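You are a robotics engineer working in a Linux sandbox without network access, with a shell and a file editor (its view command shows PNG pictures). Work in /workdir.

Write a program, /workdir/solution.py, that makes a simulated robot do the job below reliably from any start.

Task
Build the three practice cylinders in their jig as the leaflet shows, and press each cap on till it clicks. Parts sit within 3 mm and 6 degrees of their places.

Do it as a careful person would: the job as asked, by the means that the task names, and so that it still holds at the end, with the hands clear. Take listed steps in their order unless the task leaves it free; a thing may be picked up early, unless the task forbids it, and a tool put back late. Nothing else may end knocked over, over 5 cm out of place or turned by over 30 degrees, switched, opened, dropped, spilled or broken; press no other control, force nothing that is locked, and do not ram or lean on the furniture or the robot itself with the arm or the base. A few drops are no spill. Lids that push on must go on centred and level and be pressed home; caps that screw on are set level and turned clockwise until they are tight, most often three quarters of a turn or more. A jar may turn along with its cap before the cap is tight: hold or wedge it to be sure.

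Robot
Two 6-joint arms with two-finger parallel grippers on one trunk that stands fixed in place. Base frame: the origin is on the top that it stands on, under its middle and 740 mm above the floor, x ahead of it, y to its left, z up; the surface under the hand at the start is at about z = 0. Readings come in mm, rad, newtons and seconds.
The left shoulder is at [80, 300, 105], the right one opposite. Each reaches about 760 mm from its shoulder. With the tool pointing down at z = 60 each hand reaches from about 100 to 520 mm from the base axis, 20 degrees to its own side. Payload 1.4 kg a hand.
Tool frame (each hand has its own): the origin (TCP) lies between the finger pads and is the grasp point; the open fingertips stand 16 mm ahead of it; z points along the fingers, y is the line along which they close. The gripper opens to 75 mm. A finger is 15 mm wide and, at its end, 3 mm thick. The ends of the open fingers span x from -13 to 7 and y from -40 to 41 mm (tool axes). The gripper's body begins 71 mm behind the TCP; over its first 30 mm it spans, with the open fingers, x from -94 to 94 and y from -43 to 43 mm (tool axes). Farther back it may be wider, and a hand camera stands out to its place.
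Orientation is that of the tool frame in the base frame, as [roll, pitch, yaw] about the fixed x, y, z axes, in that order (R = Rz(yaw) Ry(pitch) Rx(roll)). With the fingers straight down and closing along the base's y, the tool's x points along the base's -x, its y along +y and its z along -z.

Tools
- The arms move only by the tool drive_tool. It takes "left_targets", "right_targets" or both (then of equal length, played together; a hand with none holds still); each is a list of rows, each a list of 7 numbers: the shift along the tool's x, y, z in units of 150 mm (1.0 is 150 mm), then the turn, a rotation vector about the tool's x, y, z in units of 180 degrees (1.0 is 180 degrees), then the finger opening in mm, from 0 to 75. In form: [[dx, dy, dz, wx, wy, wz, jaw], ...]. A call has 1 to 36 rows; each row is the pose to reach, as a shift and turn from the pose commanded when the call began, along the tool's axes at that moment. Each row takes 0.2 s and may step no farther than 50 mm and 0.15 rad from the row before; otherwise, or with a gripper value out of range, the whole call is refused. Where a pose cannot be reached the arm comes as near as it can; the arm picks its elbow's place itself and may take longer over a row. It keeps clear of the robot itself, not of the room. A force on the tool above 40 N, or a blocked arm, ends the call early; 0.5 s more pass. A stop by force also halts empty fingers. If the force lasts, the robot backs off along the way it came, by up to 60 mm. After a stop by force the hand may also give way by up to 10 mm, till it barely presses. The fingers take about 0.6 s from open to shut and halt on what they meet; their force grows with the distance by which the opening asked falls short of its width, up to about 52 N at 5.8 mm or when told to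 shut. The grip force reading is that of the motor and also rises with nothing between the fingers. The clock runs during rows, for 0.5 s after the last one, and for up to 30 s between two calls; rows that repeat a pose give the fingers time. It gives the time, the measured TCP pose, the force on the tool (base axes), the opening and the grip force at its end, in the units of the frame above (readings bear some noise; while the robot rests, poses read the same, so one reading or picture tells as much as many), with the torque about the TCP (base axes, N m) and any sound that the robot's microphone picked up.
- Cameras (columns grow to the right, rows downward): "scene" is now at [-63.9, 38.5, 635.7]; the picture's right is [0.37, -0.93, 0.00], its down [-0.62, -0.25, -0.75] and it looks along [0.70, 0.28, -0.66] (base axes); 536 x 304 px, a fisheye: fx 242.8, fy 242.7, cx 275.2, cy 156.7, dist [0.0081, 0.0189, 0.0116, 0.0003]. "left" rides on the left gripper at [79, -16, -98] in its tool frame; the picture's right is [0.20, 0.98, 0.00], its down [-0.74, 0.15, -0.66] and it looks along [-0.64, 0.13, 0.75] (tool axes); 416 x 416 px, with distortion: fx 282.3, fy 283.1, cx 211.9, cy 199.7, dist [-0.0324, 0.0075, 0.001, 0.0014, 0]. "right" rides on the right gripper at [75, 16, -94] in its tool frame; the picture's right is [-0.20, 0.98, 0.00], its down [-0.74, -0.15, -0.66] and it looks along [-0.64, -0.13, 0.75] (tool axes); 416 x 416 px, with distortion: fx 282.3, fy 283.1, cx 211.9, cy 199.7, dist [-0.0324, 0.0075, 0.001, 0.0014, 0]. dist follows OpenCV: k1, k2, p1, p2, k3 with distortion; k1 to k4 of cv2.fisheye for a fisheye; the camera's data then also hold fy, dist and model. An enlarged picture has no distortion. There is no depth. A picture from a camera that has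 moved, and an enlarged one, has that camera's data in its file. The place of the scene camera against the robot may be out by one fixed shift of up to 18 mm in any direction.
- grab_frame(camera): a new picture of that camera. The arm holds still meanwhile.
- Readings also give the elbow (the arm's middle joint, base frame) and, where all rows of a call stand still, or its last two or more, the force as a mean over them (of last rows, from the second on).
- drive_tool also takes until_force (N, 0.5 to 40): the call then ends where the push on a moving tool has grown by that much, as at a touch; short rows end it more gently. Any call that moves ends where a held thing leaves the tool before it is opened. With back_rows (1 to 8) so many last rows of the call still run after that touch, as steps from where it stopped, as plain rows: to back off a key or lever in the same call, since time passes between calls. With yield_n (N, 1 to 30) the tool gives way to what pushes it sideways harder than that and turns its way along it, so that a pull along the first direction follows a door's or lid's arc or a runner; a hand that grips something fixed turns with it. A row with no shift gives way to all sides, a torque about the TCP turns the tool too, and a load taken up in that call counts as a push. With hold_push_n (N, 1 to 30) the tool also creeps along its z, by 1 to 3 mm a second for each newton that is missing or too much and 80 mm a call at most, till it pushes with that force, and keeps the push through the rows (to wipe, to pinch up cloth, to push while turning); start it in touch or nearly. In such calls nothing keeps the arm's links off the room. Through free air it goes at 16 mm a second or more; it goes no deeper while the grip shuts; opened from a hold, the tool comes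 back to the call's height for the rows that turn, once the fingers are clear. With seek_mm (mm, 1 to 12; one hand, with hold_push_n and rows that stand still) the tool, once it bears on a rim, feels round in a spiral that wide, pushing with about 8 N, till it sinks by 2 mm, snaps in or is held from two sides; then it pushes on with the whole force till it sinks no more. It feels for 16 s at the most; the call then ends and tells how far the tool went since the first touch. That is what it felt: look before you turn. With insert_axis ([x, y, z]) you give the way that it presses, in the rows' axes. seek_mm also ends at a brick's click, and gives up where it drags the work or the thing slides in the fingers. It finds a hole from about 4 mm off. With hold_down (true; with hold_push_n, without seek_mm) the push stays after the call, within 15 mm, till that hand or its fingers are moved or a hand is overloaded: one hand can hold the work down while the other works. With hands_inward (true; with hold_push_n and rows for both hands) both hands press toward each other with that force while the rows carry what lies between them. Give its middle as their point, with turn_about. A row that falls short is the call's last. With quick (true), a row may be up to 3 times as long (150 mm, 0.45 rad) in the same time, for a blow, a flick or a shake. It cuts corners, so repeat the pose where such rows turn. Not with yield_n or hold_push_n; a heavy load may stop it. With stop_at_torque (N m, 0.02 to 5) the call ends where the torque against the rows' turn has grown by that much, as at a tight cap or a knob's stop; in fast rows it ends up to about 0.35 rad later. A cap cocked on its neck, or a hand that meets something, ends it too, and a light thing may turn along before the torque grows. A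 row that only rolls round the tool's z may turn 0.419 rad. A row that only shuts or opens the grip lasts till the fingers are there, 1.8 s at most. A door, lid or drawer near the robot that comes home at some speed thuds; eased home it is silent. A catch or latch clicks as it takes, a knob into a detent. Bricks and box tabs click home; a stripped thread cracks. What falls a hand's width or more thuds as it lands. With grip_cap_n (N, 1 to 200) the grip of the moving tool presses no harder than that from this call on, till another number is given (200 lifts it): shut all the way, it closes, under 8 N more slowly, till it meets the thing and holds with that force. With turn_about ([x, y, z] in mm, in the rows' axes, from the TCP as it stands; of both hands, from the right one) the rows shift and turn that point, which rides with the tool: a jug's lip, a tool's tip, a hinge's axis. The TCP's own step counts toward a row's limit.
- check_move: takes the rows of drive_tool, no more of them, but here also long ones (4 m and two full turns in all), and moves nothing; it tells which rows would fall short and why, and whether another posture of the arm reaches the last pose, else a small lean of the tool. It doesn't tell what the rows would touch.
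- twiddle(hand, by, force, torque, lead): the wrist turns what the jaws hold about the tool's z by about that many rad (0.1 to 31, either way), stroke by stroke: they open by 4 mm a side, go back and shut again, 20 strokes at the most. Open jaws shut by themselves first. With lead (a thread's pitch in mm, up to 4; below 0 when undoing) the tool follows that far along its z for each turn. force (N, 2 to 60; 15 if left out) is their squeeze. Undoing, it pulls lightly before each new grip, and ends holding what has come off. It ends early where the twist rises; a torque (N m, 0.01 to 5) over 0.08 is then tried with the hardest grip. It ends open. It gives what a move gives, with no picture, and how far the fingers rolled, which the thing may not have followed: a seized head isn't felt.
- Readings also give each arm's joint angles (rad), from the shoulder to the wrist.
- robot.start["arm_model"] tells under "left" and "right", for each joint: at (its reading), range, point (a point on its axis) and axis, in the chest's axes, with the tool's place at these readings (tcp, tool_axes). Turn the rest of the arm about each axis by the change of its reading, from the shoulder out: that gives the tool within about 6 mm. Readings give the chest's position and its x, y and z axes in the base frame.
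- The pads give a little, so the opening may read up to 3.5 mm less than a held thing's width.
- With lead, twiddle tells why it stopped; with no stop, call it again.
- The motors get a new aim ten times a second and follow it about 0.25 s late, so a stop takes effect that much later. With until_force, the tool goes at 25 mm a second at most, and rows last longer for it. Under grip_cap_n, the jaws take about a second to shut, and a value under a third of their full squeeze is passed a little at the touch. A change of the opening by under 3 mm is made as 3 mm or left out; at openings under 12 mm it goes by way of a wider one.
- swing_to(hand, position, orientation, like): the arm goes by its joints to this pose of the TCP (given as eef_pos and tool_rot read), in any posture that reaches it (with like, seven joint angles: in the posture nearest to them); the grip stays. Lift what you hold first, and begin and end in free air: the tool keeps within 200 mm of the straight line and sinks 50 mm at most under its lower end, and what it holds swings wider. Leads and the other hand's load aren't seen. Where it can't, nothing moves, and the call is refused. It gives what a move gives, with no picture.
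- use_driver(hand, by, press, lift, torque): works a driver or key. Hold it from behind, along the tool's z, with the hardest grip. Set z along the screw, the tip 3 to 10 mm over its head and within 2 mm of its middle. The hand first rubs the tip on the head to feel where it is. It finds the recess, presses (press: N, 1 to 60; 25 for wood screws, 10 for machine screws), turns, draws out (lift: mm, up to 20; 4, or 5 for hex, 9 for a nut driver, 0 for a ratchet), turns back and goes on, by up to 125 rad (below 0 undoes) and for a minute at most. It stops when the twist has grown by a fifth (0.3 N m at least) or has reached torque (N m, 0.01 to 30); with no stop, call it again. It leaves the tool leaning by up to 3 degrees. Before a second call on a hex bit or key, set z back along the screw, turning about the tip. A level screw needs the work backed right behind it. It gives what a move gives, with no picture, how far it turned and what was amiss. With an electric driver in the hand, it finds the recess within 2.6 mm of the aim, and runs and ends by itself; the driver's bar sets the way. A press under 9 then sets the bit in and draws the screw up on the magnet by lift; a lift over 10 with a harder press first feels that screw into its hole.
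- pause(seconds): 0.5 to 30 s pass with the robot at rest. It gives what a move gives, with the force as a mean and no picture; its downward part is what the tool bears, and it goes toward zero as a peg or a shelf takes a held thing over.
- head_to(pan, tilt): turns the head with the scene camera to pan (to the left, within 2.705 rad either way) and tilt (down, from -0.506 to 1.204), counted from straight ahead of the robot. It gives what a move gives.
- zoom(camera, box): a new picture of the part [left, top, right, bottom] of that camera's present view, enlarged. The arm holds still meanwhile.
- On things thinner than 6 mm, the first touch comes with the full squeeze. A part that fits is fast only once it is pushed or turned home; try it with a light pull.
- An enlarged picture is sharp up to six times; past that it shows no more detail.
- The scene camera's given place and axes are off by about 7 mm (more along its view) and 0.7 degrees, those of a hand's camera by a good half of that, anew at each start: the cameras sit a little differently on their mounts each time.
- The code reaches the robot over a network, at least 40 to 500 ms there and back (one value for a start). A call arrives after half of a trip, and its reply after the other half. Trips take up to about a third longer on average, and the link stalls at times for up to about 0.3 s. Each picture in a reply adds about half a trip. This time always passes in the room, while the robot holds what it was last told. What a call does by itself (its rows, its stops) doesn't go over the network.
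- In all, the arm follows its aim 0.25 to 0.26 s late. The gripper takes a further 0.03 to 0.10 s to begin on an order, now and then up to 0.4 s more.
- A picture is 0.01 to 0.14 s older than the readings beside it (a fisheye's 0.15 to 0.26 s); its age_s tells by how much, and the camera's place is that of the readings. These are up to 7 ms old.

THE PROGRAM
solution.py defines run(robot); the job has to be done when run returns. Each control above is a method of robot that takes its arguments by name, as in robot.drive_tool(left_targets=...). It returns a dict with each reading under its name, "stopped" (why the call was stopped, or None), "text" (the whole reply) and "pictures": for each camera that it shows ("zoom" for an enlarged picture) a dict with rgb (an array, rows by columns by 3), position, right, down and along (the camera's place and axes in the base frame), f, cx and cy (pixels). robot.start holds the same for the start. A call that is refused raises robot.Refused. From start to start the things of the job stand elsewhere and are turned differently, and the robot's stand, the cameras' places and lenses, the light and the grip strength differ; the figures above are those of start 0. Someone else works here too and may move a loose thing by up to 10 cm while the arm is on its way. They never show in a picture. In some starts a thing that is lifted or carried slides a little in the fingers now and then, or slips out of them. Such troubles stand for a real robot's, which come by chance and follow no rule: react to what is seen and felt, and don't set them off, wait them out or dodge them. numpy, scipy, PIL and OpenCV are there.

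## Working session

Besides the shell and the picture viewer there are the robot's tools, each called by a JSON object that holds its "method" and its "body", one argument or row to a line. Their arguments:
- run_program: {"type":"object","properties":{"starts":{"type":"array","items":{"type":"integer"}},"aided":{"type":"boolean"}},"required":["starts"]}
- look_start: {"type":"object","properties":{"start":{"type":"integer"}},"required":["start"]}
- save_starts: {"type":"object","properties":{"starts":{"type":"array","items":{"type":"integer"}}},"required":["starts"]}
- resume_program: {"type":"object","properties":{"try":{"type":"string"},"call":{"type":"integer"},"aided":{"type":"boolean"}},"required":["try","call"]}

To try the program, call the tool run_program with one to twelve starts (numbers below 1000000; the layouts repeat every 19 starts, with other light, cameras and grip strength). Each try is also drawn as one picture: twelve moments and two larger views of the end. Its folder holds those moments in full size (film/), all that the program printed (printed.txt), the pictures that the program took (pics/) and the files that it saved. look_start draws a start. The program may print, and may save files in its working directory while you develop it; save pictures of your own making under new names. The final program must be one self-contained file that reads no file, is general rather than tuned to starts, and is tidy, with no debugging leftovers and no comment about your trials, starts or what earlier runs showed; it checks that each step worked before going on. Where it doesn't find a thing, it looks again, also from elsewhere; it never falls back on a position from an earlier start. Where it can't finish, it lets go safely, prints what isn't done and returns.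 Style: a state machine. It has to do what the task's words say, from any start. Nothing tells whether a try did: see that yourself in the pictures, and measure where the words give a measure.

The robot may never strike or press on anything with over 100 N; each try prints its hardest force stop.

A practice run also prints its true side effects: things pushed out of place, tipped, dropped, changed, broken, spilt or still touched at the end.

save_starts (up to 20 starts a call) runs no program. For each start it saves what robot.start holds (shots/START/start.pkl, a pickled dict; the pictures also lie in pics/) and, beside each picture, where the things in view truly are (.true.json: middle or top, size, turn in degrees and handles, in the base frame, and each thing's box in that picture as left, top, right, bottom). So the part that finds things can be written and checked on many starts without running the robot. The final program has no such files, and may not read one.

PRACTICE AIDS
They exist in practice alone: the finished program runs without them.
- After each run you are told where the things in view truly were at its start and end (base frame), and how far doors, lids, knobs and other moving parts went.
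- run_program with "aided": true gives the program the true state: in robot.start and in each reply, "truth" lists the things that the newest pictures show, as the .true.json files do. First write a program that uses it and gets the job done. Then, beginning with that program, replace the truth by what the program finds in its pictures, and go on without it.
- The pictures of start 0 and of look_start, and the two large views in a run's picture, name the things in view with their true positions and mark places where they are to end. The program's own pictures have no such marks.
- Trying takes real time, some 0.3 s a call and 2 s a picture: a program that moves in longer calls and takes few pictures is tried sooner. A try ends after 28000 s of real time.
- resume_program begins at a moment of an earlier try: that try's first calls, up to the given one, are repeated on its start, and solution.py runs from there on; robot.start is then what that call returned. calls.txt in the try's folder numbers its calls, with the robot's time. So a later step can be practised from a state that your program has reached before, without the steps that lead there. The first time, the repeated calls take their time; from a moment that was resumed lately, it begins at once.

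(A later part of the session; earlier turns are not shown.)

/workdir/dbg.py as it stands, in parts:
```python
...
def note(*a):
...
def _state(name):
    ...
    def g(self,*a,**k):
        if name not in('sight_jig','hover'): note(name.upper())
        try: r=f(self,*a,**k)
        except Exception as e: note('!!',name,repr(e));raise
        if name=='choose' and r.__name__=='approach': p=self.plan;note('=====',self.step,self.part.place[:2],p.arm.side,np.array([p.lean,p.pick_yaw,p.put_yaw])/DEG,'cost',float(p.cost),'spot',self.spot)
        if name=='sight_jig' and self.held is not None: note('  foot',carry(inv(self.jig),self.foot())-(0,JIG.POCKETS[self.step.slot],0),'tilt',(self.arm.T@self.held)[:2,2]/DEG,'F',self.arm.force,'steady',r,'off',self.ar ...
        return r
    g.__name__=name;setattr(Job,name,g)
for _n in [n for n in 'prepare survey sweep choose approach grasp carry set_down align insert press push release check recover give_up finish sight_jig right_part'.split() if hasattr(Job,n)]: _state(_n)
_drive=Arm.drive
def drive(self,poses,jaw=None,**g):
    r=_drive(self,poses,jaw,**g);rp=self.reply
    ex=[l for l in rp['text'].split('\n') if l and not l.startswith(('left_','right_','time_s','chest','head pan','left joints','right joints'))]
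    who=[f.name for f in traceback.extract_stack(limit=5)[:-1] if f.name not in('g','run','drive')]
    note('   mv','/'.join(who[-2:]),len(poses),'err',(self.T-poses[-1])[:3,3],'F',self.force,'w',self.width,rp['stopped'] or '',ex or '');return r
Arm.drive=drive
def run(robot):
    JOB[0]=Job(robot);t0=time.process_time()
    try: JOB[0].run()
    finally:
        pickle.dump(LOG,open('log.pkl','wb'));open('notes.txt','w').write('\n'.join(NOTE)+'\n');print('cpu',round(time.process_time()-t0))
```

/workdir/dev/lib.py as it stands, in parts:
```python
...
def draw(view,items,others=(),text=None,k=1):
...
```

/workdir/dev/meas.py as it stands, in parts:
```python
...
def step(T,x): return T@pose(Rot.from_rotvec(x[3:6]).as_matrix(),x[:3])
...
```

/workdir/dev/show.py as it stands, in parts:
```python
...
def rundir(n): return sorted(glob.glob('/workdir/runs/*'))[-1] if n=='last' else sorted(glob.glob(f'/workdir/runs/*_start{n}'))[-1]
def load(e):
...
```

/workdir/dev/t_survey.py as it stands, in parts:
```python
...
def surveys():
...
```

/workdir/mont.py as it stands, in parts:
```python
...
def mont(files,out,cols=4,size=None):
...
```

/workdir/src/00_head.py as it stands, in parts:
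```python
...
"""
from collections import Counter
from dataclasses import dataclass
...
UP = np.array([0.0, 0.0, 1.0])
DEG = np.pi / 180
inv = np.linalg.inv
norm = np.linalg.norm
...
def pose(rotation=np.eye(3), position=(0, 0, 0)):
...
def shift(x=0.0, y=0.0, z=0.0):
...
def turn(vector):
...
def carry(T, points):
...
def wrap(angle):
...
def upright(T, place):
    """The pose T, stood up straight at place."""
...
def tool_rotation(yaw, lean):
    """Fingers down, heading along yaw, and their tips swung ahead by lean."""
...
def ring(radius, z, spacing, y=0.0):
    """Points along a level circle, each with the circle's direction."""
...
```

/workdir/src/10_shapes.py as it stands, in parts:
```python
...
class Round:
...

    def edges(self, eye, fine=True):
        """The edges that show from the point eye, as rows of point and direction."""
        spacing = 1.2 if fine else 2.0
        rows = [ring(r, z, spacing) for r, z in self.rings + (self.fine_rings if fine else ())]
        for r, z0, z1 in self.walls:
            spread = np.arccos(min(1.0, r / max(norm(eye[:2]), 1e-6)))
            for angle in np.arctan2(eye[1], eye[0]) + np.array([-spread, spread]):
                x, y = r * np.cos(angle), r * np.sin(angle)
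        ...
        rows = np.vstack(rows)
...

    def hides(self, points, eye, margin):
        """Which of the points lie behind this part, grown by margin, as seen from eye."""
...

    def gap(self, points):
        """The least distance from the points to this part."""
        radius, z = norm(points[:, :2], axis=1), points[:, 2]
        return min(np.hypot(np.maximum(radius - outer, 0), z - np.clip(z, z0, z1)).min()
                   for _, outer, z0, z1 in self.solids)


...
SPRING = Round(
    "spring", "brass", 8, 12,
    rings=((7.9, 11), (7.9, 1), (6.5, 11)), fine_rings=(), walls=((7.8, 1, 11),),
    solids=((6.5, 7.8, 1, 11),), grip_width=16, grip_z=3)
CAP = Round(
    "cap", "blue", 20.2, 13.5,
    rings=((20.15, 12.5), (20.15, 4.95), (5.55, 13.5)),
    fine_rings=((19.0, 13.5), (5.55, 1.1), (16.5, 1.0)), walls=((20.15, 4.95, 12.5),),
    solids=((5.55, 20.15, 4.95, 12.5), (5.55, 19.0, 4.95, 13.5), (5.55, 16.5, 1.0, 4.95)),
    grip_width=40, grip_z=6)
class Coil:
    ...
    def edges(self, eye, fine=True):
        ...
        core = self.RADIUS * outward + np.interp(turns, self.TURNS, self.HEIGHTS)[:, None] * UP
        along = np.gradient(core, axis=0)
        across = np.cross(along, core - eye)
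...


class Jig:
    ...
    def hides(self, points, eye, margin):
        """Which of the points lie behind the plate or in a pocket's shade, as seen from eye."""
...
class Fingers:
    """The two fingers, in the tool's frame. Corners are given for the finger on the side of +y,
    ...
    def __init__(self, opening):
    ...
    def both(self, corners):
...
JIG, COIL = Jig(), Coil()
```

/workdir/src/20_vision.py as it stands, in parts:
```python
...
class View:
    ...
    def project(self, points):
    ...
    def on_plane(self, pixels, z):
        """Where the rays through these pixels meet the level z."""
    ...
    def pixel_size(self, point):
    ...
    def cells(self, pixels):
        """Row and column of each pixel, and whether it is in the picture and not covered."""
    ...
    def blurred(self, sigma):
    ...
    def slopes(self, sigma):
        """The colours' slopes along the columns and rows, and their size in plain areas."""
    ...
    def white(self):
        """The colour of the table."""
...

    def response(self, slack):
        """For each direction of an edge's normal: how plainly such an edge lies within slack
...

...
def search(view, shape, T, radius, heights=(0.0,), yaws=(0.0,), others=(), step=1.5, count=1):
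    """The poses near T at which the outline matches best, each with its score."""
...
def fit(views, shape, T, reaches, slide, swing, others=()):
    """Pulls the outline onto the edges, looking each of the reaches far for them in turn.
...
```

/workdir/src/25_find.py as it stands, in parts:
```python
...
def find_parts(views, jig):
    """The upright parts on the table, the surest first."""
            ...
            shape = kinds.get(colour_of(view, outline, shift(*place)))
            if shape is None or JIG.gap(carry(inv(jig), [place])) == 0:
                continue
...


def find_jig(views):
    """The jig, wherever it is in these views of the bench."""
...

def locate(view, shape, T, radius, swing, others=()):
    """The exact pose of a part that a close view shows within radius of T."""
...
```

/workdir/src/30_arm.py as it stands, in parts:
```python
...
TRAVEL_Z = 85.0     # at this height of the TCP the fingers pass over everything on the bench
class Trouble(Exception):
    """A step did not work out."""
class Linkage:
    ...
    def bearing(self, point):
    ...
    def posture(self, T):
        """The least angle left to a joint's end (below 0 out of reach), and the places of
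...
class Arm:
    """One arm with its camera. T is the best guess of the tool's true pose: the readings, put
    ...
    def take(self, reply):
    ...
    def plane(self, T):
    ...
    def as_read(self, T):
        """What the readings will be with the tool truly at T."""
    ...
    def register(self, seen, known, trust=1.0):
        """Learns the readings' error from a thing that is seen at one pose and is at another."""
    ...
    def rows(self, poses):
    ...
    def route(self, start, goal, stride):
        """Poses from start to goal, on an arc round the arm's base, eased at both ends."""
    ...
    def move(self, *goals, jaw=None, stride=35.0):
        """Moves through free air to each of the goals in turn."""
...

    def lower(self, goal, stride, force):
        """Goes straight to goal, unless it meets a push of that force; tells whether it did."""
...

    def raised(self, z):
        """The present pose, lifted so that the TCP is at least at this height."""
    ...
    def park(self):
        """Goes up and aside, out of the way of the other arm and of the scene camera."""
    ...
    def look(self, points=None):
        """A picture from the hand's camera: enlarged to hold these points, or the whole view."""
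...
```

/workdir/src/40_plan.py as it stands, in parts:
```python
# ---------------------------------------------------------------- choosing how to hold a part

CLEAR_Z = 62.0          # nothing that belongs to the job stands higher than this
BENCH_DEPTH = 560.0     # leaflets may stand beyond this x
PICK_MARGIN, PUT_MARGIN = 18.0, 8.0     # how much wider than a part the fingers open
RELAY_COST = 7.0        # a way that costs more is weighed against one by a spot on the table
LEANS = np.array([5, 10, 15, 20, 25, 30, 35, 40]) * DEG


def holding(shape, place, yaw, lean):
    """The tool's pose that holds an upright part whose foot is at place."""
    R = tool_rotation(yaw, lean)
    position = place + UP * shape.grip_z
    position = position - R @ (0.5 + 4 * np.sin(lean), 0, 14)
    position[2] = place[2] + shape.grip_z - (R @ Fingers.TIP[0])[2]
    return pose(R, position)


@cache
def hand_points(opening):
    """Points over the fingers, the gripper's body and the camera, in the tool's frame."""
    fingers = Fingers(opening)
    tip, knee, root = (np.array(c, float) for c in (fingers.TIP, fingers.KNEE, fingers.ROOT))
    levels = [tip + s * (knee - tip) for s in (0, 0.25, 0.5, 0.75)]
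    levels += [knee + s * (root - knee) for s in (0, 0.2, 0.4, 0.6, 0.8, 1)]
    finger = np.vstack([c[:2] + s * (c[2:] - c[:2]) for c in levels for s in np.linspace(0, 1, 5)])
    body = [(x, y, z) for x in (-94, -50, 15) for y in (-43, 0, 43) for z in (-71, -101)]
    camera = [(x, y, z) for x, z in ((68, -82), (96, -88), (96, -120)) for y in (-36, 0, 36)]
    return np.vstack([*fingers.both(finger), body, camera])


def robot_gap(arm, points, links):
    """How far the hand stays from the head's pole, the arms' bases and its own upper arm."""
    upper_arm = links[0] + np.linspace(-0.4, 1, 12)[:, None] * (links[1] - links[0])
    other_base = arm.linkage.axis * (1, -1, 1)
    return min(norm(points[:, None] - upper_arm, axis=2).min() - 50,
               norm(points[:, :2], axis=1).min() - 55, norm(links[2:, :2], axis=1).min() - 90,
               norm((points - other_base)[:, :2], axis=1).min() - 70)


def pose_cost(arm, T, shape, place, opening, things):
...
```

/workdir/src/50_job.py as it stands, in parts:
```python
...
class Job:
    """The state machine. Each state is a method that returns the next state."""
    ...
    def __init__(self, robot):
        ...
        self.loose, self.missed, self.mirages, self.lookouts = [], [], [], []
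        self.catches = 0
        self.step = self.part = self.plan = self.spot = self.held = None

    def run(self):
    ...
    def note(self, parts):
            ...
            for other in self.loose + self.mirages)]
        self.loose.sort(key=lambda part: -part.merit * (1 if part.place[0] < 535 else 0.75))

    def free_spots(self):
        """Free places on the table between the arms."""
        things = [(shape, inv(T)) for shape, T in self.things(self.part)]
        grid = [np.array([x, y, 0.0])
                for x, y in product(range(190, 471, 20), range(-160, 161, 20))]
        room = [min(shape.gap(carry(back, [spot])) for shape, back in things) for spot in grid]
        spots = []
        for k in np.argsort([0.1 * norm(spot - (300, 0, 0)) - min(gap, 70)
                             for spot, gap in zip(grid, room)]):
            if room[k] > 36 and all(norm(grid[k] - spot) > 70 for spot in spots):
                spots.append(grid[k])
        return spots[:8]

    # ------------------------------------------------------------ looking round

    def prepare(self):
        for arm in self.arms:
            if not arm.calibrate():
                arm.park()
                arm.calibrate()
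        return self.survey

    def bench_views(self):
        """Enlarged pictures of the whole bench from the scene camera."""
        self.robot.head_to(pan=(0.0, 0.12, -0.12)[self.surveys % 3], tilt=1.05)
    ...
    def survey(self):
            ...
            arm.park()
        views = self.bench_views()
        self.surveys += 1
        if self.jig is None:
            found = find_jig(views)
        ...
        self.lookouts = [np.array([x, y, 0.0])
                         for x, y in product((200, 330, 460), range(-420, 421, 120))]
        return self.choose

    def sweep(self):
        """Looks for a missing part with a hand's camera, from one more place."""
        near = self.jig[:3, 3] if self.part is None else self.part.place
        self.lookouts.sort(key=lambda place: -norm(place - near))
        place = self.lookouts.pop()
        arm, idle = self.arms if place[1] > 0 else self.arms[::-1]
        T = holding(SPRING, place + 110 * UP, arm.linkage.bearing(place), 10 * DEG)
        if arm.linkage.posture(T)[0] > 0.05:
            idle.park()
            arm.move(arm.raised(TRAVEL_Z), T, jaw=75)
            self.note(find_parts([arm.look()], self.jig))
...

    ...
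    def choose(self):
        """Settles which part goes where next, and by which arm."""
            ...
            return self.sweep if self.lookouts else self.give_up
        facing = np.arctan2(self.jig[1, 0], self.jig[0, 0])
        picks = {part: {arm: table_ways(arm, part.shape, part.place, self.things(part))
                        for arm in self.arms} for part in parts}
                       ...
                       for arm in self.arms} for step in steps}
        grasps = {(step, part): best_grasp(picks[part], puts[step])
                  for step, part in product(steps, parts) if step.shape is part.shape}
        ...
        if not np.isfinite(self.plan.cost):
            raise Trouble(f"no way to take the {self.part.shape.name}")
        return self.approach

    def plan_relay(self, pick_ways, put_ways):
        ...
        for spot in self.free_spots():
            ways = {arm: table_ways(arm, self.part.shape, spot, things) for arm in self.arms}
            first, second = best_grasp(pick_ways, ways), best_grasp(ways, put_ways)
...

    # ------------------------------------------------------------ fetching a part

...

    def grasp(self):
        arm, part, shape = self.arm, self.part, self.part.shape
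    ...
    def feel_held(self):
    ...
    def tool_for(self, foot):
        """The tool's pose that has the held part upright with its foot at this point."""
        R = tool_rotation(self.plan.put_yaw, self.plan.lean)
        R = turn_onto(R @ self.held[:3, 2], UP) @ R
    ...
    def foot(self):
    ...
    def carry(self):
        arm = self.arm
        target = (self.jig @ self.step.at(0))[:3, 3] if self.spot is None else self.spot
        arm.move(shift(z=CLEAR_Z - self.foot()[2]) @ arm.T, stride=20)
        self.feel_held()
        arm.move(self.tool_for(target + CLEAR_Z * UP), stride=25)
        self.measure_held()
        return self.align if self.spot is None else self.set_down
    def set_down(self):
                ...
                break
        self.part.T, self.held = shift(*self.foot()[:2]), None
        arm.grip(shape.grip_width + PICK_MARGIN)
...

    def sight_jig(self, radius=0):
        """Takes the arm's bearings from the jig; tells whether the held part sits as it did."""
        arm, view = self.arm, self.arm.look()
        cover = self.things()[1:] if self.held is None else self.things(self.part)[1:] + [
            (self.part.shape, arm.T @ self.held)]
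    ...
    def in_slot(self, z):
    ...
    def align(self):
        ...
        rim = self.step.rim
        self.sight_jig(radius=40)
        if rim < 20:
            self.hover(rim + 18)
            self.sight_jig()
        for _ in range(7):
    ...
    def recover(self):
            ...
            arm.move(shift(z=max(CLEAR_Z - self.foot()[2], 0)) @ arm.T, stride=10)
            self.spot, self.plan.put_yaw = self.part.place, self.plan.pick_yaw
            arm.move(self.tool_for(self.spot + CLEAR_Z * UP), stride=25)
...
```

```bash
cd /workdir; python3 - <<'E'
import re
s=open('src/10_shapes.py').read()
old=s[s.index('    def edges(self, eye, fine=True):\n        """The wire'):s.index('        along = np.gradient(core')]
new='''    def __init__(self):
        self.turns = np.linspace(0, self.TURNS[-1], 240)
        angles = 2 * np.pi * self.turns
        self.outward = np.column_stack([np.cos(angles), np.sin(angles), 0 * angles])
        heights = np.interp(self.turns, self.TURNS, self.HEIGHTS)
        self.core = self.RADIUS * self.outward + heights[:, None] * UP

    def edges(self, eye, fine=True):
        """The wire's two flanks, where they stand against the background."""
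        turns, outward, core = self.turns, self.outward, self.core
'''
s=s.replace(old,new);open('src/10_shapes.py','w').write(s)
E
cd dev; cat > t_coil2.py <<'E'
from show import *
log=pickle.load(open(rundir(41)+'/log.pkl','rb'));ims=[]
def brass(view):
    r,g,b=np.moveaxis(view.blurred(0.8)/view.white(),2,0)
    return (b<0.62*r)&(g>0.58*r)&(r>0.08)
def overlap(view,T,B):
    M=np.zeros(B.shape,np.uint8);w=1.25/view.pixel_size(T[:3,3])
    cv2.polylines(M,[np.rint(view.project(carry(T,COIL.core))*8).astype(np.int32)],False,1,max(int(round(w)),1),shift=3)
    M=M>0
    return (M&B).sum()/max((B|(M&(view.covered==0))).sum(),1)
for i,e in enumerate(log):
    tag,v,items,oth=load(e)
    if items and items[0][0] is COIL and tag in('measure_held',):
        T=items[0][1];B=brass(v);sight=T[:3,3]-v.camera[:3,3];sight/=norm(sight);res=[]
        for dz in (-3.1,0,3.1):
          for d in (-5,0,5):
            for ph in np.arange(0,360,60)*DEG:
                f=fit([v],COIL,shift(*(d*sight))@T@shift(z=dz)@pose(turn(ph*UP)),(0.7,0.5,0.4,0.3,0.3),4,np.array([6,6,20])*DEG)
                res.append((overlap(v,f.T,B),f.closeness,f.T))
        res.sort(key=lambda r:-r[0])
        print(i,round(overlap(v,T,B),2),[(round(a,2),round(c,2),(S[:3,3]-T[:3,3]).round(1).tolist()) for a,c,S in res[:3]])
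        im=draw(v,[(COIL,res[0][2])],text=str(i));ims+= [im,np.dstack([B*255]*3).astype(np.uint8)]
mont(ims[:12],'/workdir/pics/m.png',6,260)
E
python3 t_coil2.py | sed 's/np.float64//g'
```

```text
74 0.52 [((0.85), (0.77), [-1.9, 0.3, 2.9]), ((0.67), (0.6), [6.6, -1.2, -3.7]), ((0.62), (0.43), [3.0, -0.3, -2.9])]
85 0.76 [((0.78), (0.86), [-0.9, 0.1, 0.9]), ((0.78), (0.86), [-0.5, 0.0, 0.5]), ((0.78), (0.85), [-0.1, -0.0, 0.2])]
97 0.58 [((0.84), (0.77), [-3.7, 0.6, 5.3]), ((0.69), (0.54), [-2.2, 0.3, 3.0]), ((0.65), (0.45), [3.0, -0.5, -4.2])]
107 0.56 [((0.85), (0.8), [-4.1, 0.9, 5.2]), ((0.69), (0.56), [-2.8, 0.5, 3.3]), ((0.64), (0.45), [3.1, -0.6, -3.8])]
116 0.58 [((0.82), (0.79), [-5.5, 1.0, 6.1]), ((0.64), (0.65), [-2.0, 0.3, 2.4]), ((0.64), (0.64), [-1.8, 0.3, 2.2])]
123 0.59 [((0.87), (0.77), [-5.3, 1.0, 6.0]), ((0.65), (0.66), [-2.0, 0.3, 2.4]), ((0.65), (0.66), [-1.7, 0.3, 2.1])]
142 0.85 [((0.85), (0.86), [0.0, -0.0, -0.0]), ((0.85), (0.85), [-0.2, 0.0, 0.2]), ((0.85), (0.85), [0.3, -0.1, -0.3])]
```

View /workdir/pics/m.png

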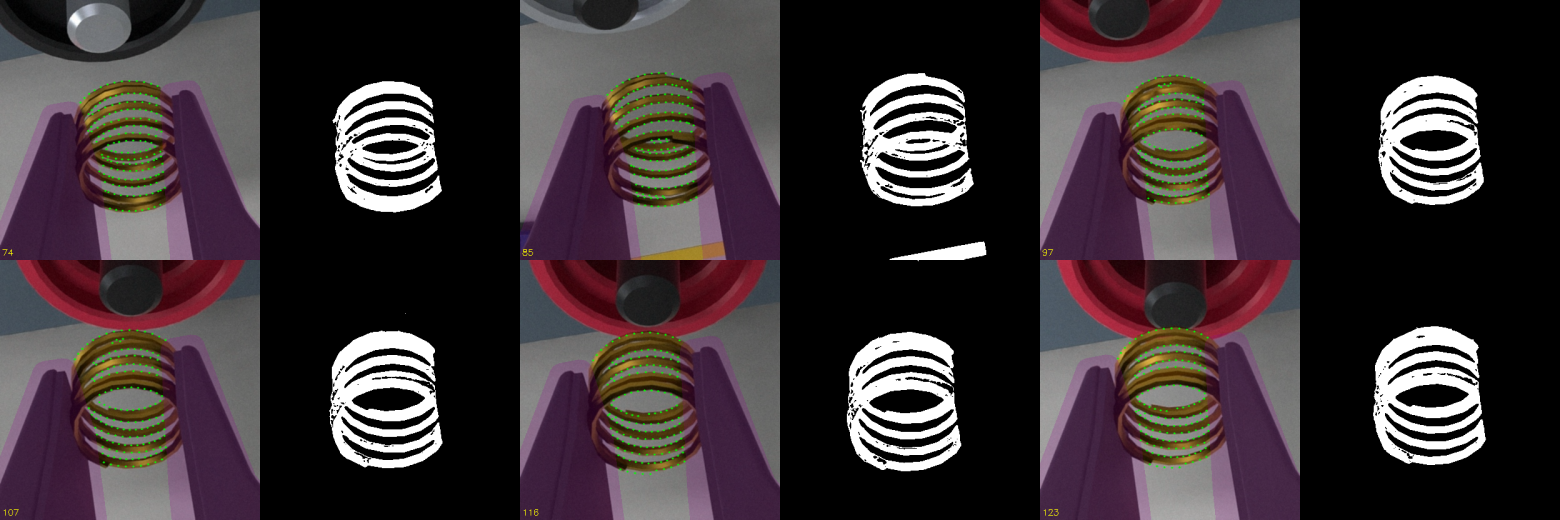

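```bash
cd /workdir; python3 - <<'E'
s=open('src/25_find.py').read()
s=s[:s.index('def locate(')]+'''def locate_spring(view, T, radius, swing, others):
    """The same for a spring, whose turns look alike: its wire has to cover all that is brass."""
    red, green, blue = np.moveaxis(view.blurred(0.8) / view.white(), 2, 0)
    brass = (blue < 0.62 * red) & (green > 0.58 * red) & (red > 0.08)
    scale = min(view.pixel_size(T[:3, 3]) / 0.3, 1.0)
    gains = cv2.resize(np.where(brass, 1.0, view.covered - 1.0).astype(np.float32), None,
                       fx=scale, fy=scale, interpolation=cv2.INTER_AREA)
    gains = np.pad(gains, 100)
    eye = view.camera[:3, 3]

    def match(S, reach):
        """The most brass that the wire covers within reach of S, and the pose where it does."""
        core, size = carry(S, COIL.core), view.pixel_size(S[:3, 3]) / scale
        for other, place in others:
            core = core[~other.hides(carry(inv(place), core), carry(inv(place), eye), 0)]
        pixels = np.rint((view.project(core) + 0.5) * scale + 99.5).astype(int)
        border, reach = round(COIL.WIRE / size - 0.25), round(reach / size)
        if not len(core):
            return 0, S
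        low, high = pixels.min(0) - border, pixels.max(0) + border + 1
        if (low < reach).any() or (high + reach > gains.shape[::-1]).any():
            return 0, S
        wire = np.zeros((high - low)[::-1], np.float32)
        wire[tuple((pixels - low).T[::-1])] = 1
        wire = cv2.dilate(wire, cv2.getStructuringElement(cv2.MORPH_ELLIPSE, (2 * border + 1,) * 2))
        window = gains[low[1] - reach:high[1] + reach, low[0] - reach:high[0] + reach]
        _, best, _, at = cv2.minMaxLoc(cv2.matchTemplate(window, wire, cv2.TM_CCORR))
        return best, shift(*view.camera[:3, :2] @ (np.array(at) - reach) * size) @ S

    middle = carry(T, 6 * UP)
    sight = (middle - eye) / norm(middle - eye)
    across = np.cross(sight, T[:3, 2]) / norm(np.cross(sight, T[:3, 2]))
    starts = [match(pose(turn(tilt * swing * across) @ T[:3, :3] @ turn(phase * UP),
                         middle + depth * radius * sight) @ shift(z=-6), radius)
              for depth, tilt, phase in product((-0.7, -0.35, 0, 0.35, 0.7), range(-2, 3),
                                                np.arange(0, 360, 45) * DEG)]
    starts.sort(key=lambda start: -start[0])
    fits = [fit([view], COIL, S, (0.5, 0.4, 0.3, 0.3), 4, np.array([swing, swing, 20 * DEG]),
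                others) for _, S in starts[:10]]
    return max(fits, key=lambda found: match(found.T, 0.3)[0] * (1 + found.closeness))


def locate(view, shape, T, radius, swing, others=()):
    """The exact pose of a part that a close view shows within radius of T."""
    if shape is SPRING:
        return locate_spring(view, T, radius, swing, others)
    heights = np.array([-0.5, 0, 0.5]) * radius
    _, guess = search(view, shape, T, radius, heights, others=others, step=0.75)[0]
    return fit([view], shape, guess, (2, 1.5, 1, 0.7, 0.5, 0.4), 5, swing, others)


'''
open('src/25_find.py','w').write(s)
s=open('src/10_shapes.py').read()
s=s.replace("self.TURNS[-1], 240)","self.TURNS[-1], 300)");open('src/10_shapes.py','w').write(s)
E
cd dev; cat > t_coil2.py <<'E'
from show import *
log=pickle.load(open(rundir(41)+'/log.pkl','rb'));ims=[];rng=np.random.default_rng(0)
for i,e in enumerate(log):
    tag,v,items,oth=load(e)
    if items and items[0][0] is COIL:
        T=items[0][1];res=[];t0=time.time()
        rad,sw=(7,6*DEG) if tag=='measure_held' else (6,3*DEG)
        T=locate(v,SPRING,T,rad,sw,oth).T
        for k in range(4):
            S=shift(*rng.normal(0,1.8,3))@T@pose(turn(rng.normal(0,1,3)*(sw,sw,2)))
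            f=locate(v,SPRING,S,rad,sw,oth);res.append(f'{norm((f.T-T)[:3,3]):.1f}/{f.closeness:.2f}/{f.support:.2f}')
        print(i,tag,(T-items[0][1])[:3,3].round(1),res,round((time.time()-t0)/5,1))
        ims+=[draw(v,[(COIL,T)],oth,text=str(i))]
mont(ims,'/workdir/pics/m.png',7,220)
E
python3 t_coil2.py
```

```text
72 grasp [ 0.1  0.  -0.1] ['0.6/0.67/0.94', '0.4/0.66/0.92', '0.3/0.66/0.90', '0.2/0.69/0.92'] 0.9
73 grasp [-0.2 -0.1  0.2] ['0.2/0.76/0.98', '0.2/0.77/0.98', '0.2/0.77/0.98', '0.1/0.77/0.97'] 0.9
74 measure_held [-2.2  0.3  3.4] ['0.0/0.88/1.00', '0.3/0.88/1.00', '0.1/0.88/1.00', '2.5/0.52/0.85'] 0.3
81 check [ 0.7 -0.1  0.2] ['1.5/0.47/0.67', '5.4/0.58/0.84', '0.4/0.65/0.88', '0.7/0.61/0.94'] 0.7
83 grasp [ 1.6  0.3 -1.3] ['0.8/0.62/0.88', '0.6/0.64/0.90', '0.4/0.63/0.89', '0.2/0.65/0.90'] 0.9
84 grasp [-0.3 -0.1  0.3] ['0.0/0.74/0.95', '0.1/0.73/0.96', '0.2/0.74/0.95', '0.2/0.74/0.96'] 0.9
85 measure_held [-0.8  0.1  0.9] ['0.1/0.88/1.00', '0.1/0.87/1.00', '1.1/0.45/0.82', '0.2/0.88/1.00'] 0.3
93 check [-2.5  0.4  4.1] ['2.5/0.33/0.48', '0.3/0.39/0.68', '2.7/0.48/0.72', '4.0/0.49/0.82'] 0.6
95 grasp [-0.   0.1 -0.1] ['0.1/0.82/1.00', '0.2/0.84/1.00', '0.0/0.84/1.00', '0.4/0.86/1.00'] 0.7
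96 grasp [-0.  0.  0.] ['0.3/0.74/0.98', '0.2/0.72/0.98', '0.1/0.75/0.99', '0.2/0.68/0.98'] 0.8
97 measure_held [-3.9  0.6  5.8] ['0.4/0.86/1.00', '0.2/0.86/1.00', '0.1/0.86/1.00', '0.3/0.85/1.00'] 0.3
107 measure_held [-4.2  0.9  5.5] ['0.2/0.88/1.00', '0.3/0.79/1.00', '0.2/0.87/1.00', '0.1/0.87/1.00'] 0.3
116 measure_held [-5.5  1.   6. ] ['0.2/0.87/1.00', '0.8/0.88/1.00', '2.2/0.43/0.79', '0.9/0.88/1.00'] 0.3
123 measure_held [-5.3  1.   5.9] ['0.5/0.86/0.99', '0.4/0.87/1.00', '0.5/0.86/0.99', '0.4/0.86/0.99'] 0.3
140 grasp [-0.  -0.3  0.6] ['0.2/0.71/0.97', '0.2/0.77/0.99', '0.2/0.76/0.98', '0.5/0.76/0.99'] 0.8
141 grasp [-0.   0.1 -0.1] ['0.1/0.78/0.99', '0.0/0.80/1.00', '0.3/0.79/1.00', '0.2/0.78/0.99'] 0.8
142 measure_held [ 0.2 -0.  -0.2] ['0.1/0.86/1.00', '0.4/0.85/1.00', '0.1/0.85/0.99', '0.1/0.85/1.00'] 0.3
150 check [ 1.7  1.7 -5.7] ['5.7/0.54/1.00', '6.9/0.00/0.00', '4.0/0.40/0.62', '3.7/0.51/0.72'] 0.6
```

```bash
cd /workdir/dev; cat > t_near.py <<'E'
from lib import *
seen=set()
for f in sorted(glob.glob('../runs/0*/survey.pkl')):
    n=int(f.split('/')[2][-2:])%19
    if n in seen: continue
    seen.add(n);d=pickle.load(open(f,'rb'));th={}
    for p,t in d['tiles']:
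        for x in t: th[tuple(x['centre'])]=x
    mine=[x for x in th.values() if any(w in x['name'] for w in('housing','piston','cylinder cap'))]
    oth=[x for x in th.values() if not any(x is m for m in mine)]
    o=[]
    for m in mine:
        for x in oth:
            c=np.array(x['centre'])-m['centre'];s=np.array(x['size'][:2])/2
            a=np.radians(x.get('turn_deg',x.get('turn',0)));c2=abs(turn(-a*UP)@c)[:2]
            g=norm(np.maximum(c2-s,0))-m['size'][0]/2
            if g<70: o.append((round(g),m['name'],np.round(m['centre'][:2]).tolist(),x['name']))
    print(n,sorted(o)[:3])
print(oth[0],{x['name']:x['size'] for x in oth})
E
python3 t_near.py
```

```text
0 []
1 []
2 []
3 []
4 []
5 []
6 [(61, 'cylinder cap', [201.0, -460.0], 'seal plate')]
7 []
8 [(16, 'cylinder cap', [356.0, -372.0], 'blanking block'), (52, 'cylinder cap', [356.0, -372.0], 'seal plate')]
9 []
10 []
11 [(30, 'cylinder cap', [239.0, -465.0], 'seal plate')]
12 []
13 []
14 []
15 [(18, 'piston spring', [364.0, -282.0], 'blanking block'), (68, 'piston spring', [364.0, -282.0], 'seal plate')]
16 [(62, 'piston spring', [331.0, -193.0], 'blanking block'), (66, 'piston spring', [331.0, -193.0], 'seal plate')]
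17 []
18 []
{'name': 'seal plate', 'centre': [280.0, -390.0, 12.0], 'size': [24.0, 56.0, 4.0], 'yaw': -90.0, 'tilt': 0, 'foot_top_z': [10.0, 14.0]} {'seal plate': [24.0, 56.0, 4.0], 'solenoid valve': [24.0, 56.0, 51.0], 'blanking block': [24.0, 56.0, 28.0]}
```

```bash
cd /workdir; python3 - <<'E'
s=open('src/10_shapes.py').read()
s=s.replace('''    def gap(self, points):
        """The least distance from the points to this part."""
        radius, z = norm(points[:, :2], axis=1), points[:, 2]
        return min(np.hypot(np.maximum(radius - outer, 0), z - np.clip(z, z0, z1)).min()
                   for _, outer, z0, z1 in self.solids)
''','''    def gaps(self, points):
        """How far each of the points is from this part."""
        radius, z = norm(points[:, :2], axis=1), points[:, 2]
        return np.min([np.hypot(np.maximum(radius - outer, 0), z - np.clip(z, z0, z1))
                       for _, outer, z0, z1 in self.solids], axis=0)
''')
s=s.replace('''    def gap(self, points):
        """The least distance from the points to the plate with its screw tabs."""
        low, high = (self.NEAR, -self.END - 14, -20), (self.FAR, self.END + 14, self.TOP)
        return norm(points - np.clip(points, low, high), axis=1).min()
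''','''    def gaps(self, points):
        """How far each of the points is from the plate and its screw tabs."""
        boxes = (((self.NEAR, -self.END, -20), (self.FAR, self.END, self.TOP)),
                 ((-16, -self.END - 14, -20), (2, self.END + 14, 6)))
        return np.min([norm(points - np.clip(points, *box), axis=1) for box in boxes], axis=0)
''')
open('src/10_shapes.py','w').write(s)

s=open('src/20_vision.py').read()
s=s.replace('''    def response(self, slack):''','''    def yellow(self):
        """Where the picture is yellow, as brass and the tape on the table are."""
        red, green, blue = np.moveaxis(self.blurred(0.8) / self.white(), 2, 0)
        return (blue < 0.62 * red) & (green > 0.58 * red) & (red > 0.08)

    def response(self, slack):''')
open('src/20_vision.py','w').write(s)

s=open('src/25_find.py').read()
s=s.replace("JIG.gap(carry(inv(jig), [place])) == 0","JIG.gaps(carry(inv(jig), [place]))[0] == 0")
s=s.replace('''    red, green, blue = np.moveaxis(view.blurred(0.8) / view.white(), 2, 0)
    brass = (blue < 0.62 * red) & (green > 0.58 * red) & (red > 0.08)
''','')
s=s.replace("np.where(brass, 1.0,","np.where(view.yellow(), 1.0,")
s=s.replace('''def locate_spring(''','''class Clutter:
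    """Whatever a view shows on the table besides tape and the known things. One view does not
    tell how high it stands, so it counts for less the higher a point passes it."""

    def __init__(self, view, things):
        dx, dy, plain = view.slopes(1.2)
        sharp = norm(np.hypot(dx, dy), axis=2) > max(6 * plain, 0.04 * norm(view.white()))
        ignored = cv2.dilate(view.yellow().astype(np.uint8) | view.covered, np.ones((9, 9)))
        pixels = np.argwhere(sharp & (ignored == 0))
        for (shape, T), z in product(things, range(0, 45, 6)):
            pixels = pixels[shape.gaps(carry(inv(T), view.on_plane(pixels[:, ::-1], z))) > 4.5]
        free = np.ones_like(view.covered)
        free[tuple(pixels.T)] = 0
        self.view, self.room = view, np.minimum(cv2.distanceTransform(free, cv2.DIST_L2, 3), 99)

    def gaps(self, points):
        at, _ = self.view.cells(self.view.project(points))
        return 1.5 + self.room[at] * abs(self.view.depth(points)) / self.view.f + points[:, 2] / 8


def locate_spring(''')
open('src/25_find.py','w').write(s)

open('src/40_plan.py','w').write('''# ---------------------------------------------------------------- choosing how to hold a part

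CLEAR_Z = 62.0          # nothing that belongs to the job stands higher than this
BENCH_DEPTH = 560.0     # leaflets may stand beyond this x
PICK_MARGIN, PUT_MARGIN = 18.0, 8.0     # how much wider than a part the fingers open
RELAY_COST = 7.0        # a way that costs more is weighed against one by a spot on the table
LEANS = np.array([-30, -20, -10, 0, 5, 10, 15, 20, 25, 30, 35, 40, 50]) * DEG


@dataclass
class Stance:
    """How the hand stands at an upright part; back draws the fingertips back from its middle."""
    yaw: float
    lean: float
    back: float = 0.0
    cost: float = 0.0

    def at(self, shape, place):
        """The tool's pose that holds the part whose foot is at place."""
        R = tool_rotation(self.yaw, self.lean)
        position = place - R @ (0.5 + 4 * np.sin(self.lean) - self.back, 0, 14)
        position[2] = place[2] + shape.grip_z - (Fingers.TIP @ R[2]).min()
        return pose(R, position)


@cache
def hand_points(opening):
    """Points over the fingers, the gripper's body and the camera, in the tool's frame."""
    fingers = Fingers(opening)
    tip, knee, root = (np.array(c, float) for c in (fingers.TIP, fingers.KNEE, fingers.ROOT))
    levels = [tip + s * (knee - tip) for s in (0, 0.25, 0.5, 0.75)]
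    levels += [knee + s * (root - knee) for s in (0, 0.2, 0.4, 0.6, 0.8, 1)]
    finger = np.vstack([c[:2] + s * (c[2:] - c[:2]) for c in levels for s in np.linspace(0, 1, 5)])
    body = [(x, y, z) for x in (-94, -50, 15) for y in (-43, 0, 43) for z in (-71, -101)]
    camera = [(x, y, z) for x, z in ((68, -82), (96, -88), (96, -120)) for y in (-36, 0, 36)]
    return np.vstack([*fingers.both(finger), body, camera])


def robot_gap(arm, points, links):
    """Roughly how far the hand stays from the head's pole, the bases and its own upper arm."""
    upper_arm = links[0] + np.linspace(-0.4, 1, 12)[:, None] * (links[1] - links[0])
    other_base = arm.linkage.axis * (1, -1, 1)
    return min(norm(points[:, None] - upper_arm, axis=2).min() - 50,
               norm(points[:, :2], axis=1).min() - 55, norm(links[2:, :2], axis=1).min() - 90,
               norm((points - other_base)[:, :2], axis=1).min() - 85)


class Site:
    """A place where an arm may work on a part, with the things around it."""

    def __init__(self, arm, shape, place, margin, things):
        self.arm, self.shape, self.place = arm, shape, place
        self.hand = hand_points(shape.grip_width + margin)
        self.near = [(other, inv(T)) for other, T in things
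                     if not isinstance(other, Round) or norm((T[:3, 3] - place)[:2]) < 160]

    def cost(self, stance):
        """What speaks against this stance, and how near the hand then comes to a thing."""
        arm, shape, T = self.arm, self.shape, stance.at(self.shape, self.place)
        room, links = arm.linkage.posture(arm.as_read(T))
        if room < 0.04:
            return np.inf, np.inf
        room = min(room, arm.linkage.posture(arm.as_read(shift(z=CLEAR_Z - self.place[2]) @ T))[0])
        points = carry(T, self.hand)
        own = robot_gap(arm, points - T[:3, 3] + arm.as_read(T)[:3, 3], links)
        if room < 0.04 or own < -40:
            return np.inf, np.inf
        gap = min([other.gaps(carry(back, points)).min() for other, back in self.near]
                  + [points[-27:, 2].min() - 15])
        if gap < 1.0:
            return np.inf, gap
        eye = carry(shift(z=15) @ T, arm.mount[:3, 3])
        marks = self.place + ring(shape.radius, shape.height / 2, 6)[:, :3]
        hidden = np.zeros(len(marks), bool)
        for other, back in self.near:
            if isinstance(other, Round):
                hidden |= other.hides(carry(back, marks), carry(back, eye), 1.0)
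        return (30 * max(0.16 - room, 0) + 0.15 * max(30 - own, 0) + 0.15 * max(9 - gap, 0) ** 2
                + 0.06 * max(points[:, 0].max() - BENCH_DEPTH, 0) + 8 * hidden.mean()
                + 0.3 * stance.back), gap

    def stances(self, lean, facing, favourite, weight):
        """The possible stances with this lean, the best first. Their headings go round in steps
        from facing, and weight tells how much the favourite heading is preferred."""
        found = []
        for yaw in facing + np.arange(24) * 15 * DEG:
            for back in (0.0, 3.0):
                stance = Stance(favourite + wrap(yaw - favourite), lean, back)
                cost, gap = self.cost(stance)
                stance.cost = cost + weight * (stance.yaw - favourite) ** 2
                found += [stance] if np.isfinite(cost) else []
                if gap > 4 or self.place[2] > 0:
                    break
        return sorted(found, key=lambda stance: stance.cost)


def table_ways(arm, shape, place, things, facing):
    """For each lean, the stances for taking a part from the table or leaving it there."""
    site = Site(arm, shape, place, PICK_MARGIN, things)
    return [site.stances(lean, facing, arm.linkage.bearing(place), 0.5) for lean in LEANS]


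def jig_ways(arm, shape, place, things, facing):
    """The same for putting it into the jig, whose labels are best seen when facing it."""
    site = Site(arm, shape, place, PUT_MARGIN, things)
    return [site.stances(lean, facing, facing, 2.0) if -DEG < lean < 28 * DEG else []
            for lean in LEANS]


@dataclass
class Grasp:
    """One way for an arm to take a part from one place to another: by the first of these stances
    at either end."""
    arm: Arm = None
    picks: list = ()
    puts: list = ()

    @property
    def pick(self):
        return self.picks[0]

    @property
    def put(self):
        return self.puts[0]

    @property
    def cost(self):
        if not (self.picks and self.puts):
            return np.inf
        return self.pick.cost + self.put.cost + 12 * (self.pick.lean - 8 * DEG) ** 2


def best_grasp(pick_ways, put_ways):
    """The best arm and lean, from the ways that each arm has at the two places."""
    return min((Grasp(arm, picks, puts) for arm in pick_ways
                for picks, puts in zip(pick_ways[arm], put_ways[arm])),
               key=lambda grasp: grasp.cost)


''')

s=open('src/30_arm.py').read()
s=s.replace('''    def lower(self, goal''','''    def first_blocked(self, *goals):
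        """The number of the first of these goals that the robot would stop short of, or None."""
        legs = [self.route(start, goal, 35.0)[::-5][::-1]
                for start, goal in zip((self.T,) + goals, goals)]
        text = self.robot.check_move(**self.rows(sum(legs, [])[:36]))["text"]
        short = re.search(r"short: rows? (\\d+)", text)
        return short and int(np.searchsorted(np.cumsum([len(leg) for leg in legs]), int(short[1])))

    def lower(self, goal''')
open('src/30_arm.py','w').write(s)
s=open('src/00_head.py').read()
s=s.replace("from collections import Counter","import re\nfrom collections import Counter");open('src/00_head.py','w').write(s)

s=open('src/50_job.py').read()
s=s.replace("        self.catches = 0\n","        self.catches, self.known_ways = 0, {}\n")
s=s.replace('''        self.loose.sort(key''','''        self.known_ways = {}
        self.loose.sort(key''')
a=s.index("    def free_spots");b=s.index("    # ------------------------------------------------------------ looking round")
s=s[:a]+'''    def free_spots(self):
        """Free places on the table between the arms."""
        grid = np.array(list(product(range(190, 471, 20), range(-220, 221, 20), [0.0])))
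        room = np.min([shape.gaps(carry(inv(T), grid)) for shape, T in self.things(self.part)], 0)
        spots = []
        for k in np.argsort(0.1 * norm(grid - (300, 0, 0), axis=1) - np.minimum(room, 70)):
            if room[k] > 36 and all(norm(grid[k] - spot) > 70 for spot in spots):
                spots.append(grid[k])
        return spots[:14]

    def ways(self, find, shape, place, things):
        """Each arm's ways to work at place; they are kept till something changes."""
        key, facing = (shape, *place), np.arctan2(self.jig[1, 0], self.jig[0, 0])
        if key not in self.known_ways:
            self.known_ways[key] = {arm: find(arm, shape, place, things, facing)
                                    for arm in self.arms}
        return self.known_ways[key]

    def make_room(self, arm):
        for idle in self.arms:
            if idle is not arm:
                idle.park()

'''+s[b:]
s=s.replace('''        views = self.bench_views()
        self.surveys += 1
        if self.jig is None:''','''        views, first = self.bench_views(), self.jig is None
        self.surveys += 1
        if first:''')
s=s.replace('''range(-420, 421, 120))]
        return self.choose
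''','''range(-420, 421, 120))]
        return self.take_bearings if first else self.choose

    def take_bearings(self):
        """Finds how the arms' readings lie against the scene camera, by a look at the jig."""
        arm = self.arms[0 if self.jig[1, 3] > 0 else 1]
        arm.move(Stance(0, 10 * DEG).at(CAP, self.jig[:3, 3] + 75 * UP))
        self.sight_jig(arm, radius=40)
        for other in self.arms:
            other.offset = arm.offset.copy()
        return self.choose
''')
s=s.replace('''        arm, idle = self.arms if place[1] > 0 else self.arms[::-1]
        T = holding(SPRING, place + 110 * UP, arm.linkage.bearing(place), 10 * DEG)
        if arm.linkage.posture(T)[0] > 0.05:
            idle.park()
''','''        arm = self.arms[0 if place[1] > 0 else 1]
        T = Stance(arm.linkage.bearing(place), 10 * DEG).at(SPRING, place + 110 * UP)
        if arm.linkage.posture(T)[0] > 0.05:
            self.make_room(arm)
''')
a=s.index("        facing = np.arctan2(self.jig[1, 0], self.jig[0, 0])\n        picks");b=s.index("        grasps = {")
s=s[:a]+'''        picks = {part: self.ways(table_ways, part.shape, part.place, self.things(part))
                 for part in parts}
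        puts = {step: self.ways(jig_ways, step.shape, (self.jig @ step.at(step.low))[:3, 3],
                                self.things(None, step.slot)) for step in steps}
'''+s[b:]
s=s.replace('''{self.part.shape.name}")
        return self.approach''','''{self.part.shape.name}")
        return self.rehearse''')
s=s.replace("ways = {arm: table_ways(arm, self.part.shape, spot, things) for arm in self.arms}","ways = self.ways(table_ways, self.part.shape, spot, things)")
a=s.index("    # ------------------------------------------------------------ fetching a part");b=s.index("    def grasp(self)")
s=s[:a]+'''    def rehearse(self):
        """Has the robot check the way, and strikes out a stance that it can't take."""
        arm, shape = self.arm, self.part.shape
        self.make_room(arm)
        grasp, put = self.over_part(shape.grip_z), self.plan.put.at(shape, self.target())
        aside = [shift(*4 * sign * arm.plane(grasp)[:, axis]) @ grasp
                 for sign, axis in product((1, -1), (0, 1))]
        blocked = arm.first_blocked(
            arm.raised(TRAVEL_Z), self.over_part(CLEAR_Z + 8), self.over_part(30), *aside,
            self.over_part(CLEAR_Z), shift(z=CLEAR_Z - self.target()[2]) @ put, put)
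        if blocked is None:
            return self.approach
        (self.plan.picks if blocked < 8 else self.plan.puts).pop(0)
        return self.choose

    # ------------------------------------------------------------ fetching a part

    def target(self):
        return self.in_slot(self.step.low) if self.spot is None else self.spot

    def over_part(self, tips):
        """The tool's pose for the grasp, lifted till the fingertips are at this height. Close to
        the arm's own base the way up slants outward."""
        shape, place = self.part.shape, self.part.place
        away = place - self.arm.linkage.axis
        slant = 0.6 * away / norm(away) * max(tips - 30, 0) * (norm(away) < 150)
        return shift(*slant + (tips - shape.grip_z) * UP) @ self.plan.pick.at(shape, place)

    def approach(self):
        """Goes over the part, and makes sure that it is there and free to take."""
        arm, part, shape = self.arm, self.part, self.part.shape
        stand_off = shift(x=min(BENCH_DEPTH - 45 - part.place[0], 0))
        arm.move(arm.raised(TRAVEL_Z), stand_off @ self.over_part(CLEAR_Z + 8), jaw=75)
        view = arm.look()
        sightings = find_parts([view], self.jig)
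        same = [other for other in sightings if other.shape is shape
                and norm(other.place - part.place) < 30]
        if not same:
            if any(norm(other.place - part.place) < 12 for other in self.missed):
                self.mirages.append(part)
            self.missed.append(part)
            raise Trouble(f"the {shape.name} is not where it was")
        seen = min(same, key=lambda other: norm(other.place - part.place))
        error = shift(*part.place - seen.T[:3, 3])
        arm.register(seen.T, upright(seen.T, part.place), 0)
        view.camera = error @ view.camera
        things = self.things(part) + [(other.shape, error @ other.T) for other in sightings
                                      if other is not seen and other.merit > 0.4]
        clutter = Clutter(view, things + [(shape, error @ seen.T)])
        site = Site(arm, shape, part.place, PICK_MARGIN, things + [(clutter, np.eye(4))])
        pick = self.plan.pick
        self.plan.picks = site.stances(pick.lean, pick.yaw, pick.yaw, 2.0)
        while self.plan.picks and arm.first_blocked(
                *map(self.over_part, (CLEAR_Z, 30, shape.grip_z))) is not None:
            self.plan.picks.pop(0)
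        if not self.plan.picks:
            raise Trouble(f"the {shape.name} is hemmed in")
        arm.move(self.over_part(CLEAR_Z), jaw=shape.grip_width + PICK_MARGIN)
        return self.grasp

'''+s[b:]
s=s.replace("tool_rotation(self.plan.put_yaw, self.plan.lean)","tool_rotation(self.plan.put.yaw, self.plan.put.lean)")
s=s.replace('''        target = (self.jig @ self.step.at(0))[:3, 3] if self.spot is None else self.spot
        arm.move(shift(z=CLEAR_Z - self.foot()[2]) @ arm.T, stride=20)
        self.feel_held()
        arm.move(self.tool_for(target + CLEAR_Z * UP), stride=25)
''','''        arm.move(self.over_part(30 + self.part.shape.grip_z),
                 self.over_part(CLEAR_Z + self.part.shape.grip_z), stride=20)
        self.feel_held()
        arm.move(self.tool_for(self.target() * (1, 1, 0) + CLEAR_Z * UP), stride=25)
''')
s=s.replace("self.part.T, self.held = shift(*self.foot()[:2]), None","self.part.T, self.held, self.known_ways = shift(*self.foot()[:2]), None, {}")
s=s.replace("    def sight_jig(self, radius=0):","    def sight_jig(self, arm, radius=0):").replace("        arm, view = self.arm, self.arm.look()\n","        view = arm.look()\n")
s=s.replace("self.sight_jig()","self.sight_jig(self.arm)").replace("self.sight_jig(radius=40)","self.sight_jig(self.arm, radius=25)")
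s=s.replace("        self.held = None\n        self.loose.remove(self.part)","        self.held, self.known_ways = None, {}\n        self.loose.remove(self.part)")
s=s.replace("self.spot, self.plan.put_yaw = self.part.place, self.plan.pick_yaw","self.spot, self.plan.puts = self.part.place, self.plan.picks")
open('src/50_job.py','w').write(s)

s=open('dbg.py').read()
s=s.replace("if name=='choose' and r.__name__=='approach': p=self.plan;note('=====',self.step,self.part.place[:2],p.arm.side,np.array([p.lean,p.pick_yaw,p.put_yaw])/DEG,'cost',float(p.cost),'spot',self.spot)",
 "if name in('choose','approach') and r.__name__ in('rehearse','grasp'): p=self.plan;note('=====' if name=='choose' else ' restance',self.step,self.part.place[:2],p.arm.side,np.array([p.pick.lean,p.pick.yaw,p.put.yaw])/DEG,p.pick.back,'cost',float(p.cost),'spot',self.spot)")
s=s.replace("'prepare survey","'prepare take_bearings rehearse survey")
s=s.replace("rp['stopped'] or '',ex or '')","(rp['stopped'] or '')[:110],[x for x in ex if x!=rp['stopped']] or '')")
s=s.replace("def run(robot):","""_fb=Arm.first_blocked
def fb(self,*g):
    r=_fb(self,*g)
    if r is not None: note('  blocked',r)
    return r
Arm.first_blocked=fb
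def run(robot):""")
open('dbg.py','w').write(s)
E
./build.sh dbg.py; cd dev; cat > t_plan.py <<'E'
from t_survey import *
class R:
    class Refused(Exception): pass
for k,(name,views,th) in enumerate(surveys()):
    if name[-2:] not in sys.argv[1:]: continue
    R.start=pickle.load(open(f'../shots/{int(name[-2:])%19}/start.pkl','rb'));job=Job(R)
    J=find_jig(views)
    for v in views: v.camera=shift(z=-J.T[2,3])@v.camera
    job.jig=upright(J.T,J.T[:3,3]*(1,1,0));job.note(find_parts(views,job.jig));o=[];t0=time.time()
    for it in range(25):
        job.known_ways={}
        try: st=job.choose()
        except Trouble as e: o.append(f'TROUBLE {e} {job.part.place}');job.done.append(job.step);job.loose.remove(job.part);continue
        if st!=job.rehearse: break
        p=job.plan
        if job.spot is not None or p.cost>4 or p.pick.lean>.4: o.append(f"{job.part.shape.name}{job.part.place[:2].round()} {p.arm.side[0]} {np.round(np.array([p.pick.lean,p.pick.yaw,p.put.yaw])/DEG)} b{p.pick.back} c{p.cost:.1f} {'' if job.spot is None else 'RELAY'}")
        if job.spot is not None: job.part.T=shift(*job.spot)
        else: job.done.append(job.step);job.loose.remove(job.part)
    print(name[-2:],it,round(time.time()-t0),'s |',' | '.join(o),flush=True)
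E
timeout 500 python3 t_plan.py 24 32 33 36 26
```

```text
1559 solution.py
24 12 10 s | silver housing[418. 126.] l [ 25. -30. -15.] b0.0 c4.9  | large piston[157. 207.] l [ 10. -90.  -0.] b0.0 c5.4  | spring[276. -29.] r [20. -0. -0.] b3.0 c5.6 
26 12 15 s | silver housing[566. 277.] l [25. -0. -0.] b0.0 c8.2  | cap[ 167. -222.] r [  0. -15.  -0.] b0.0 c5.3 
32 12 18 s | red housing[331. 199.] l [ 20. -15.   0.] b0.0 c4.3  | spring[491.  -8.] r [25. 30.  0.] b0.0 c1.1  | spring[ 121. -261.] r [ 0. 30.  0.] b0.0 c9.9  | cap[ 167. -354.] r [ 0. 15.  0.] b0.0 c7.5 
33 12 14 s | spring[508. 151.] l [25.  0.  0.] b0.0 c1.1  | cap[ 152. -274.] r [10. 30.  0.] b0.0 c8.6 
36 12 14 s | silver housing[251.   8.] r [10. 15.  0.] b0.0 c4.0  | red housing[485. -36.] r [25. 30.  0.] b0.0 c4.8  | large piston[122. 238.] l [ 25. -45. -15.] b0.0 c10.8  | cap[ 181. -233.] r [ 0. 75.  0.] b0.0 c4.7 
```

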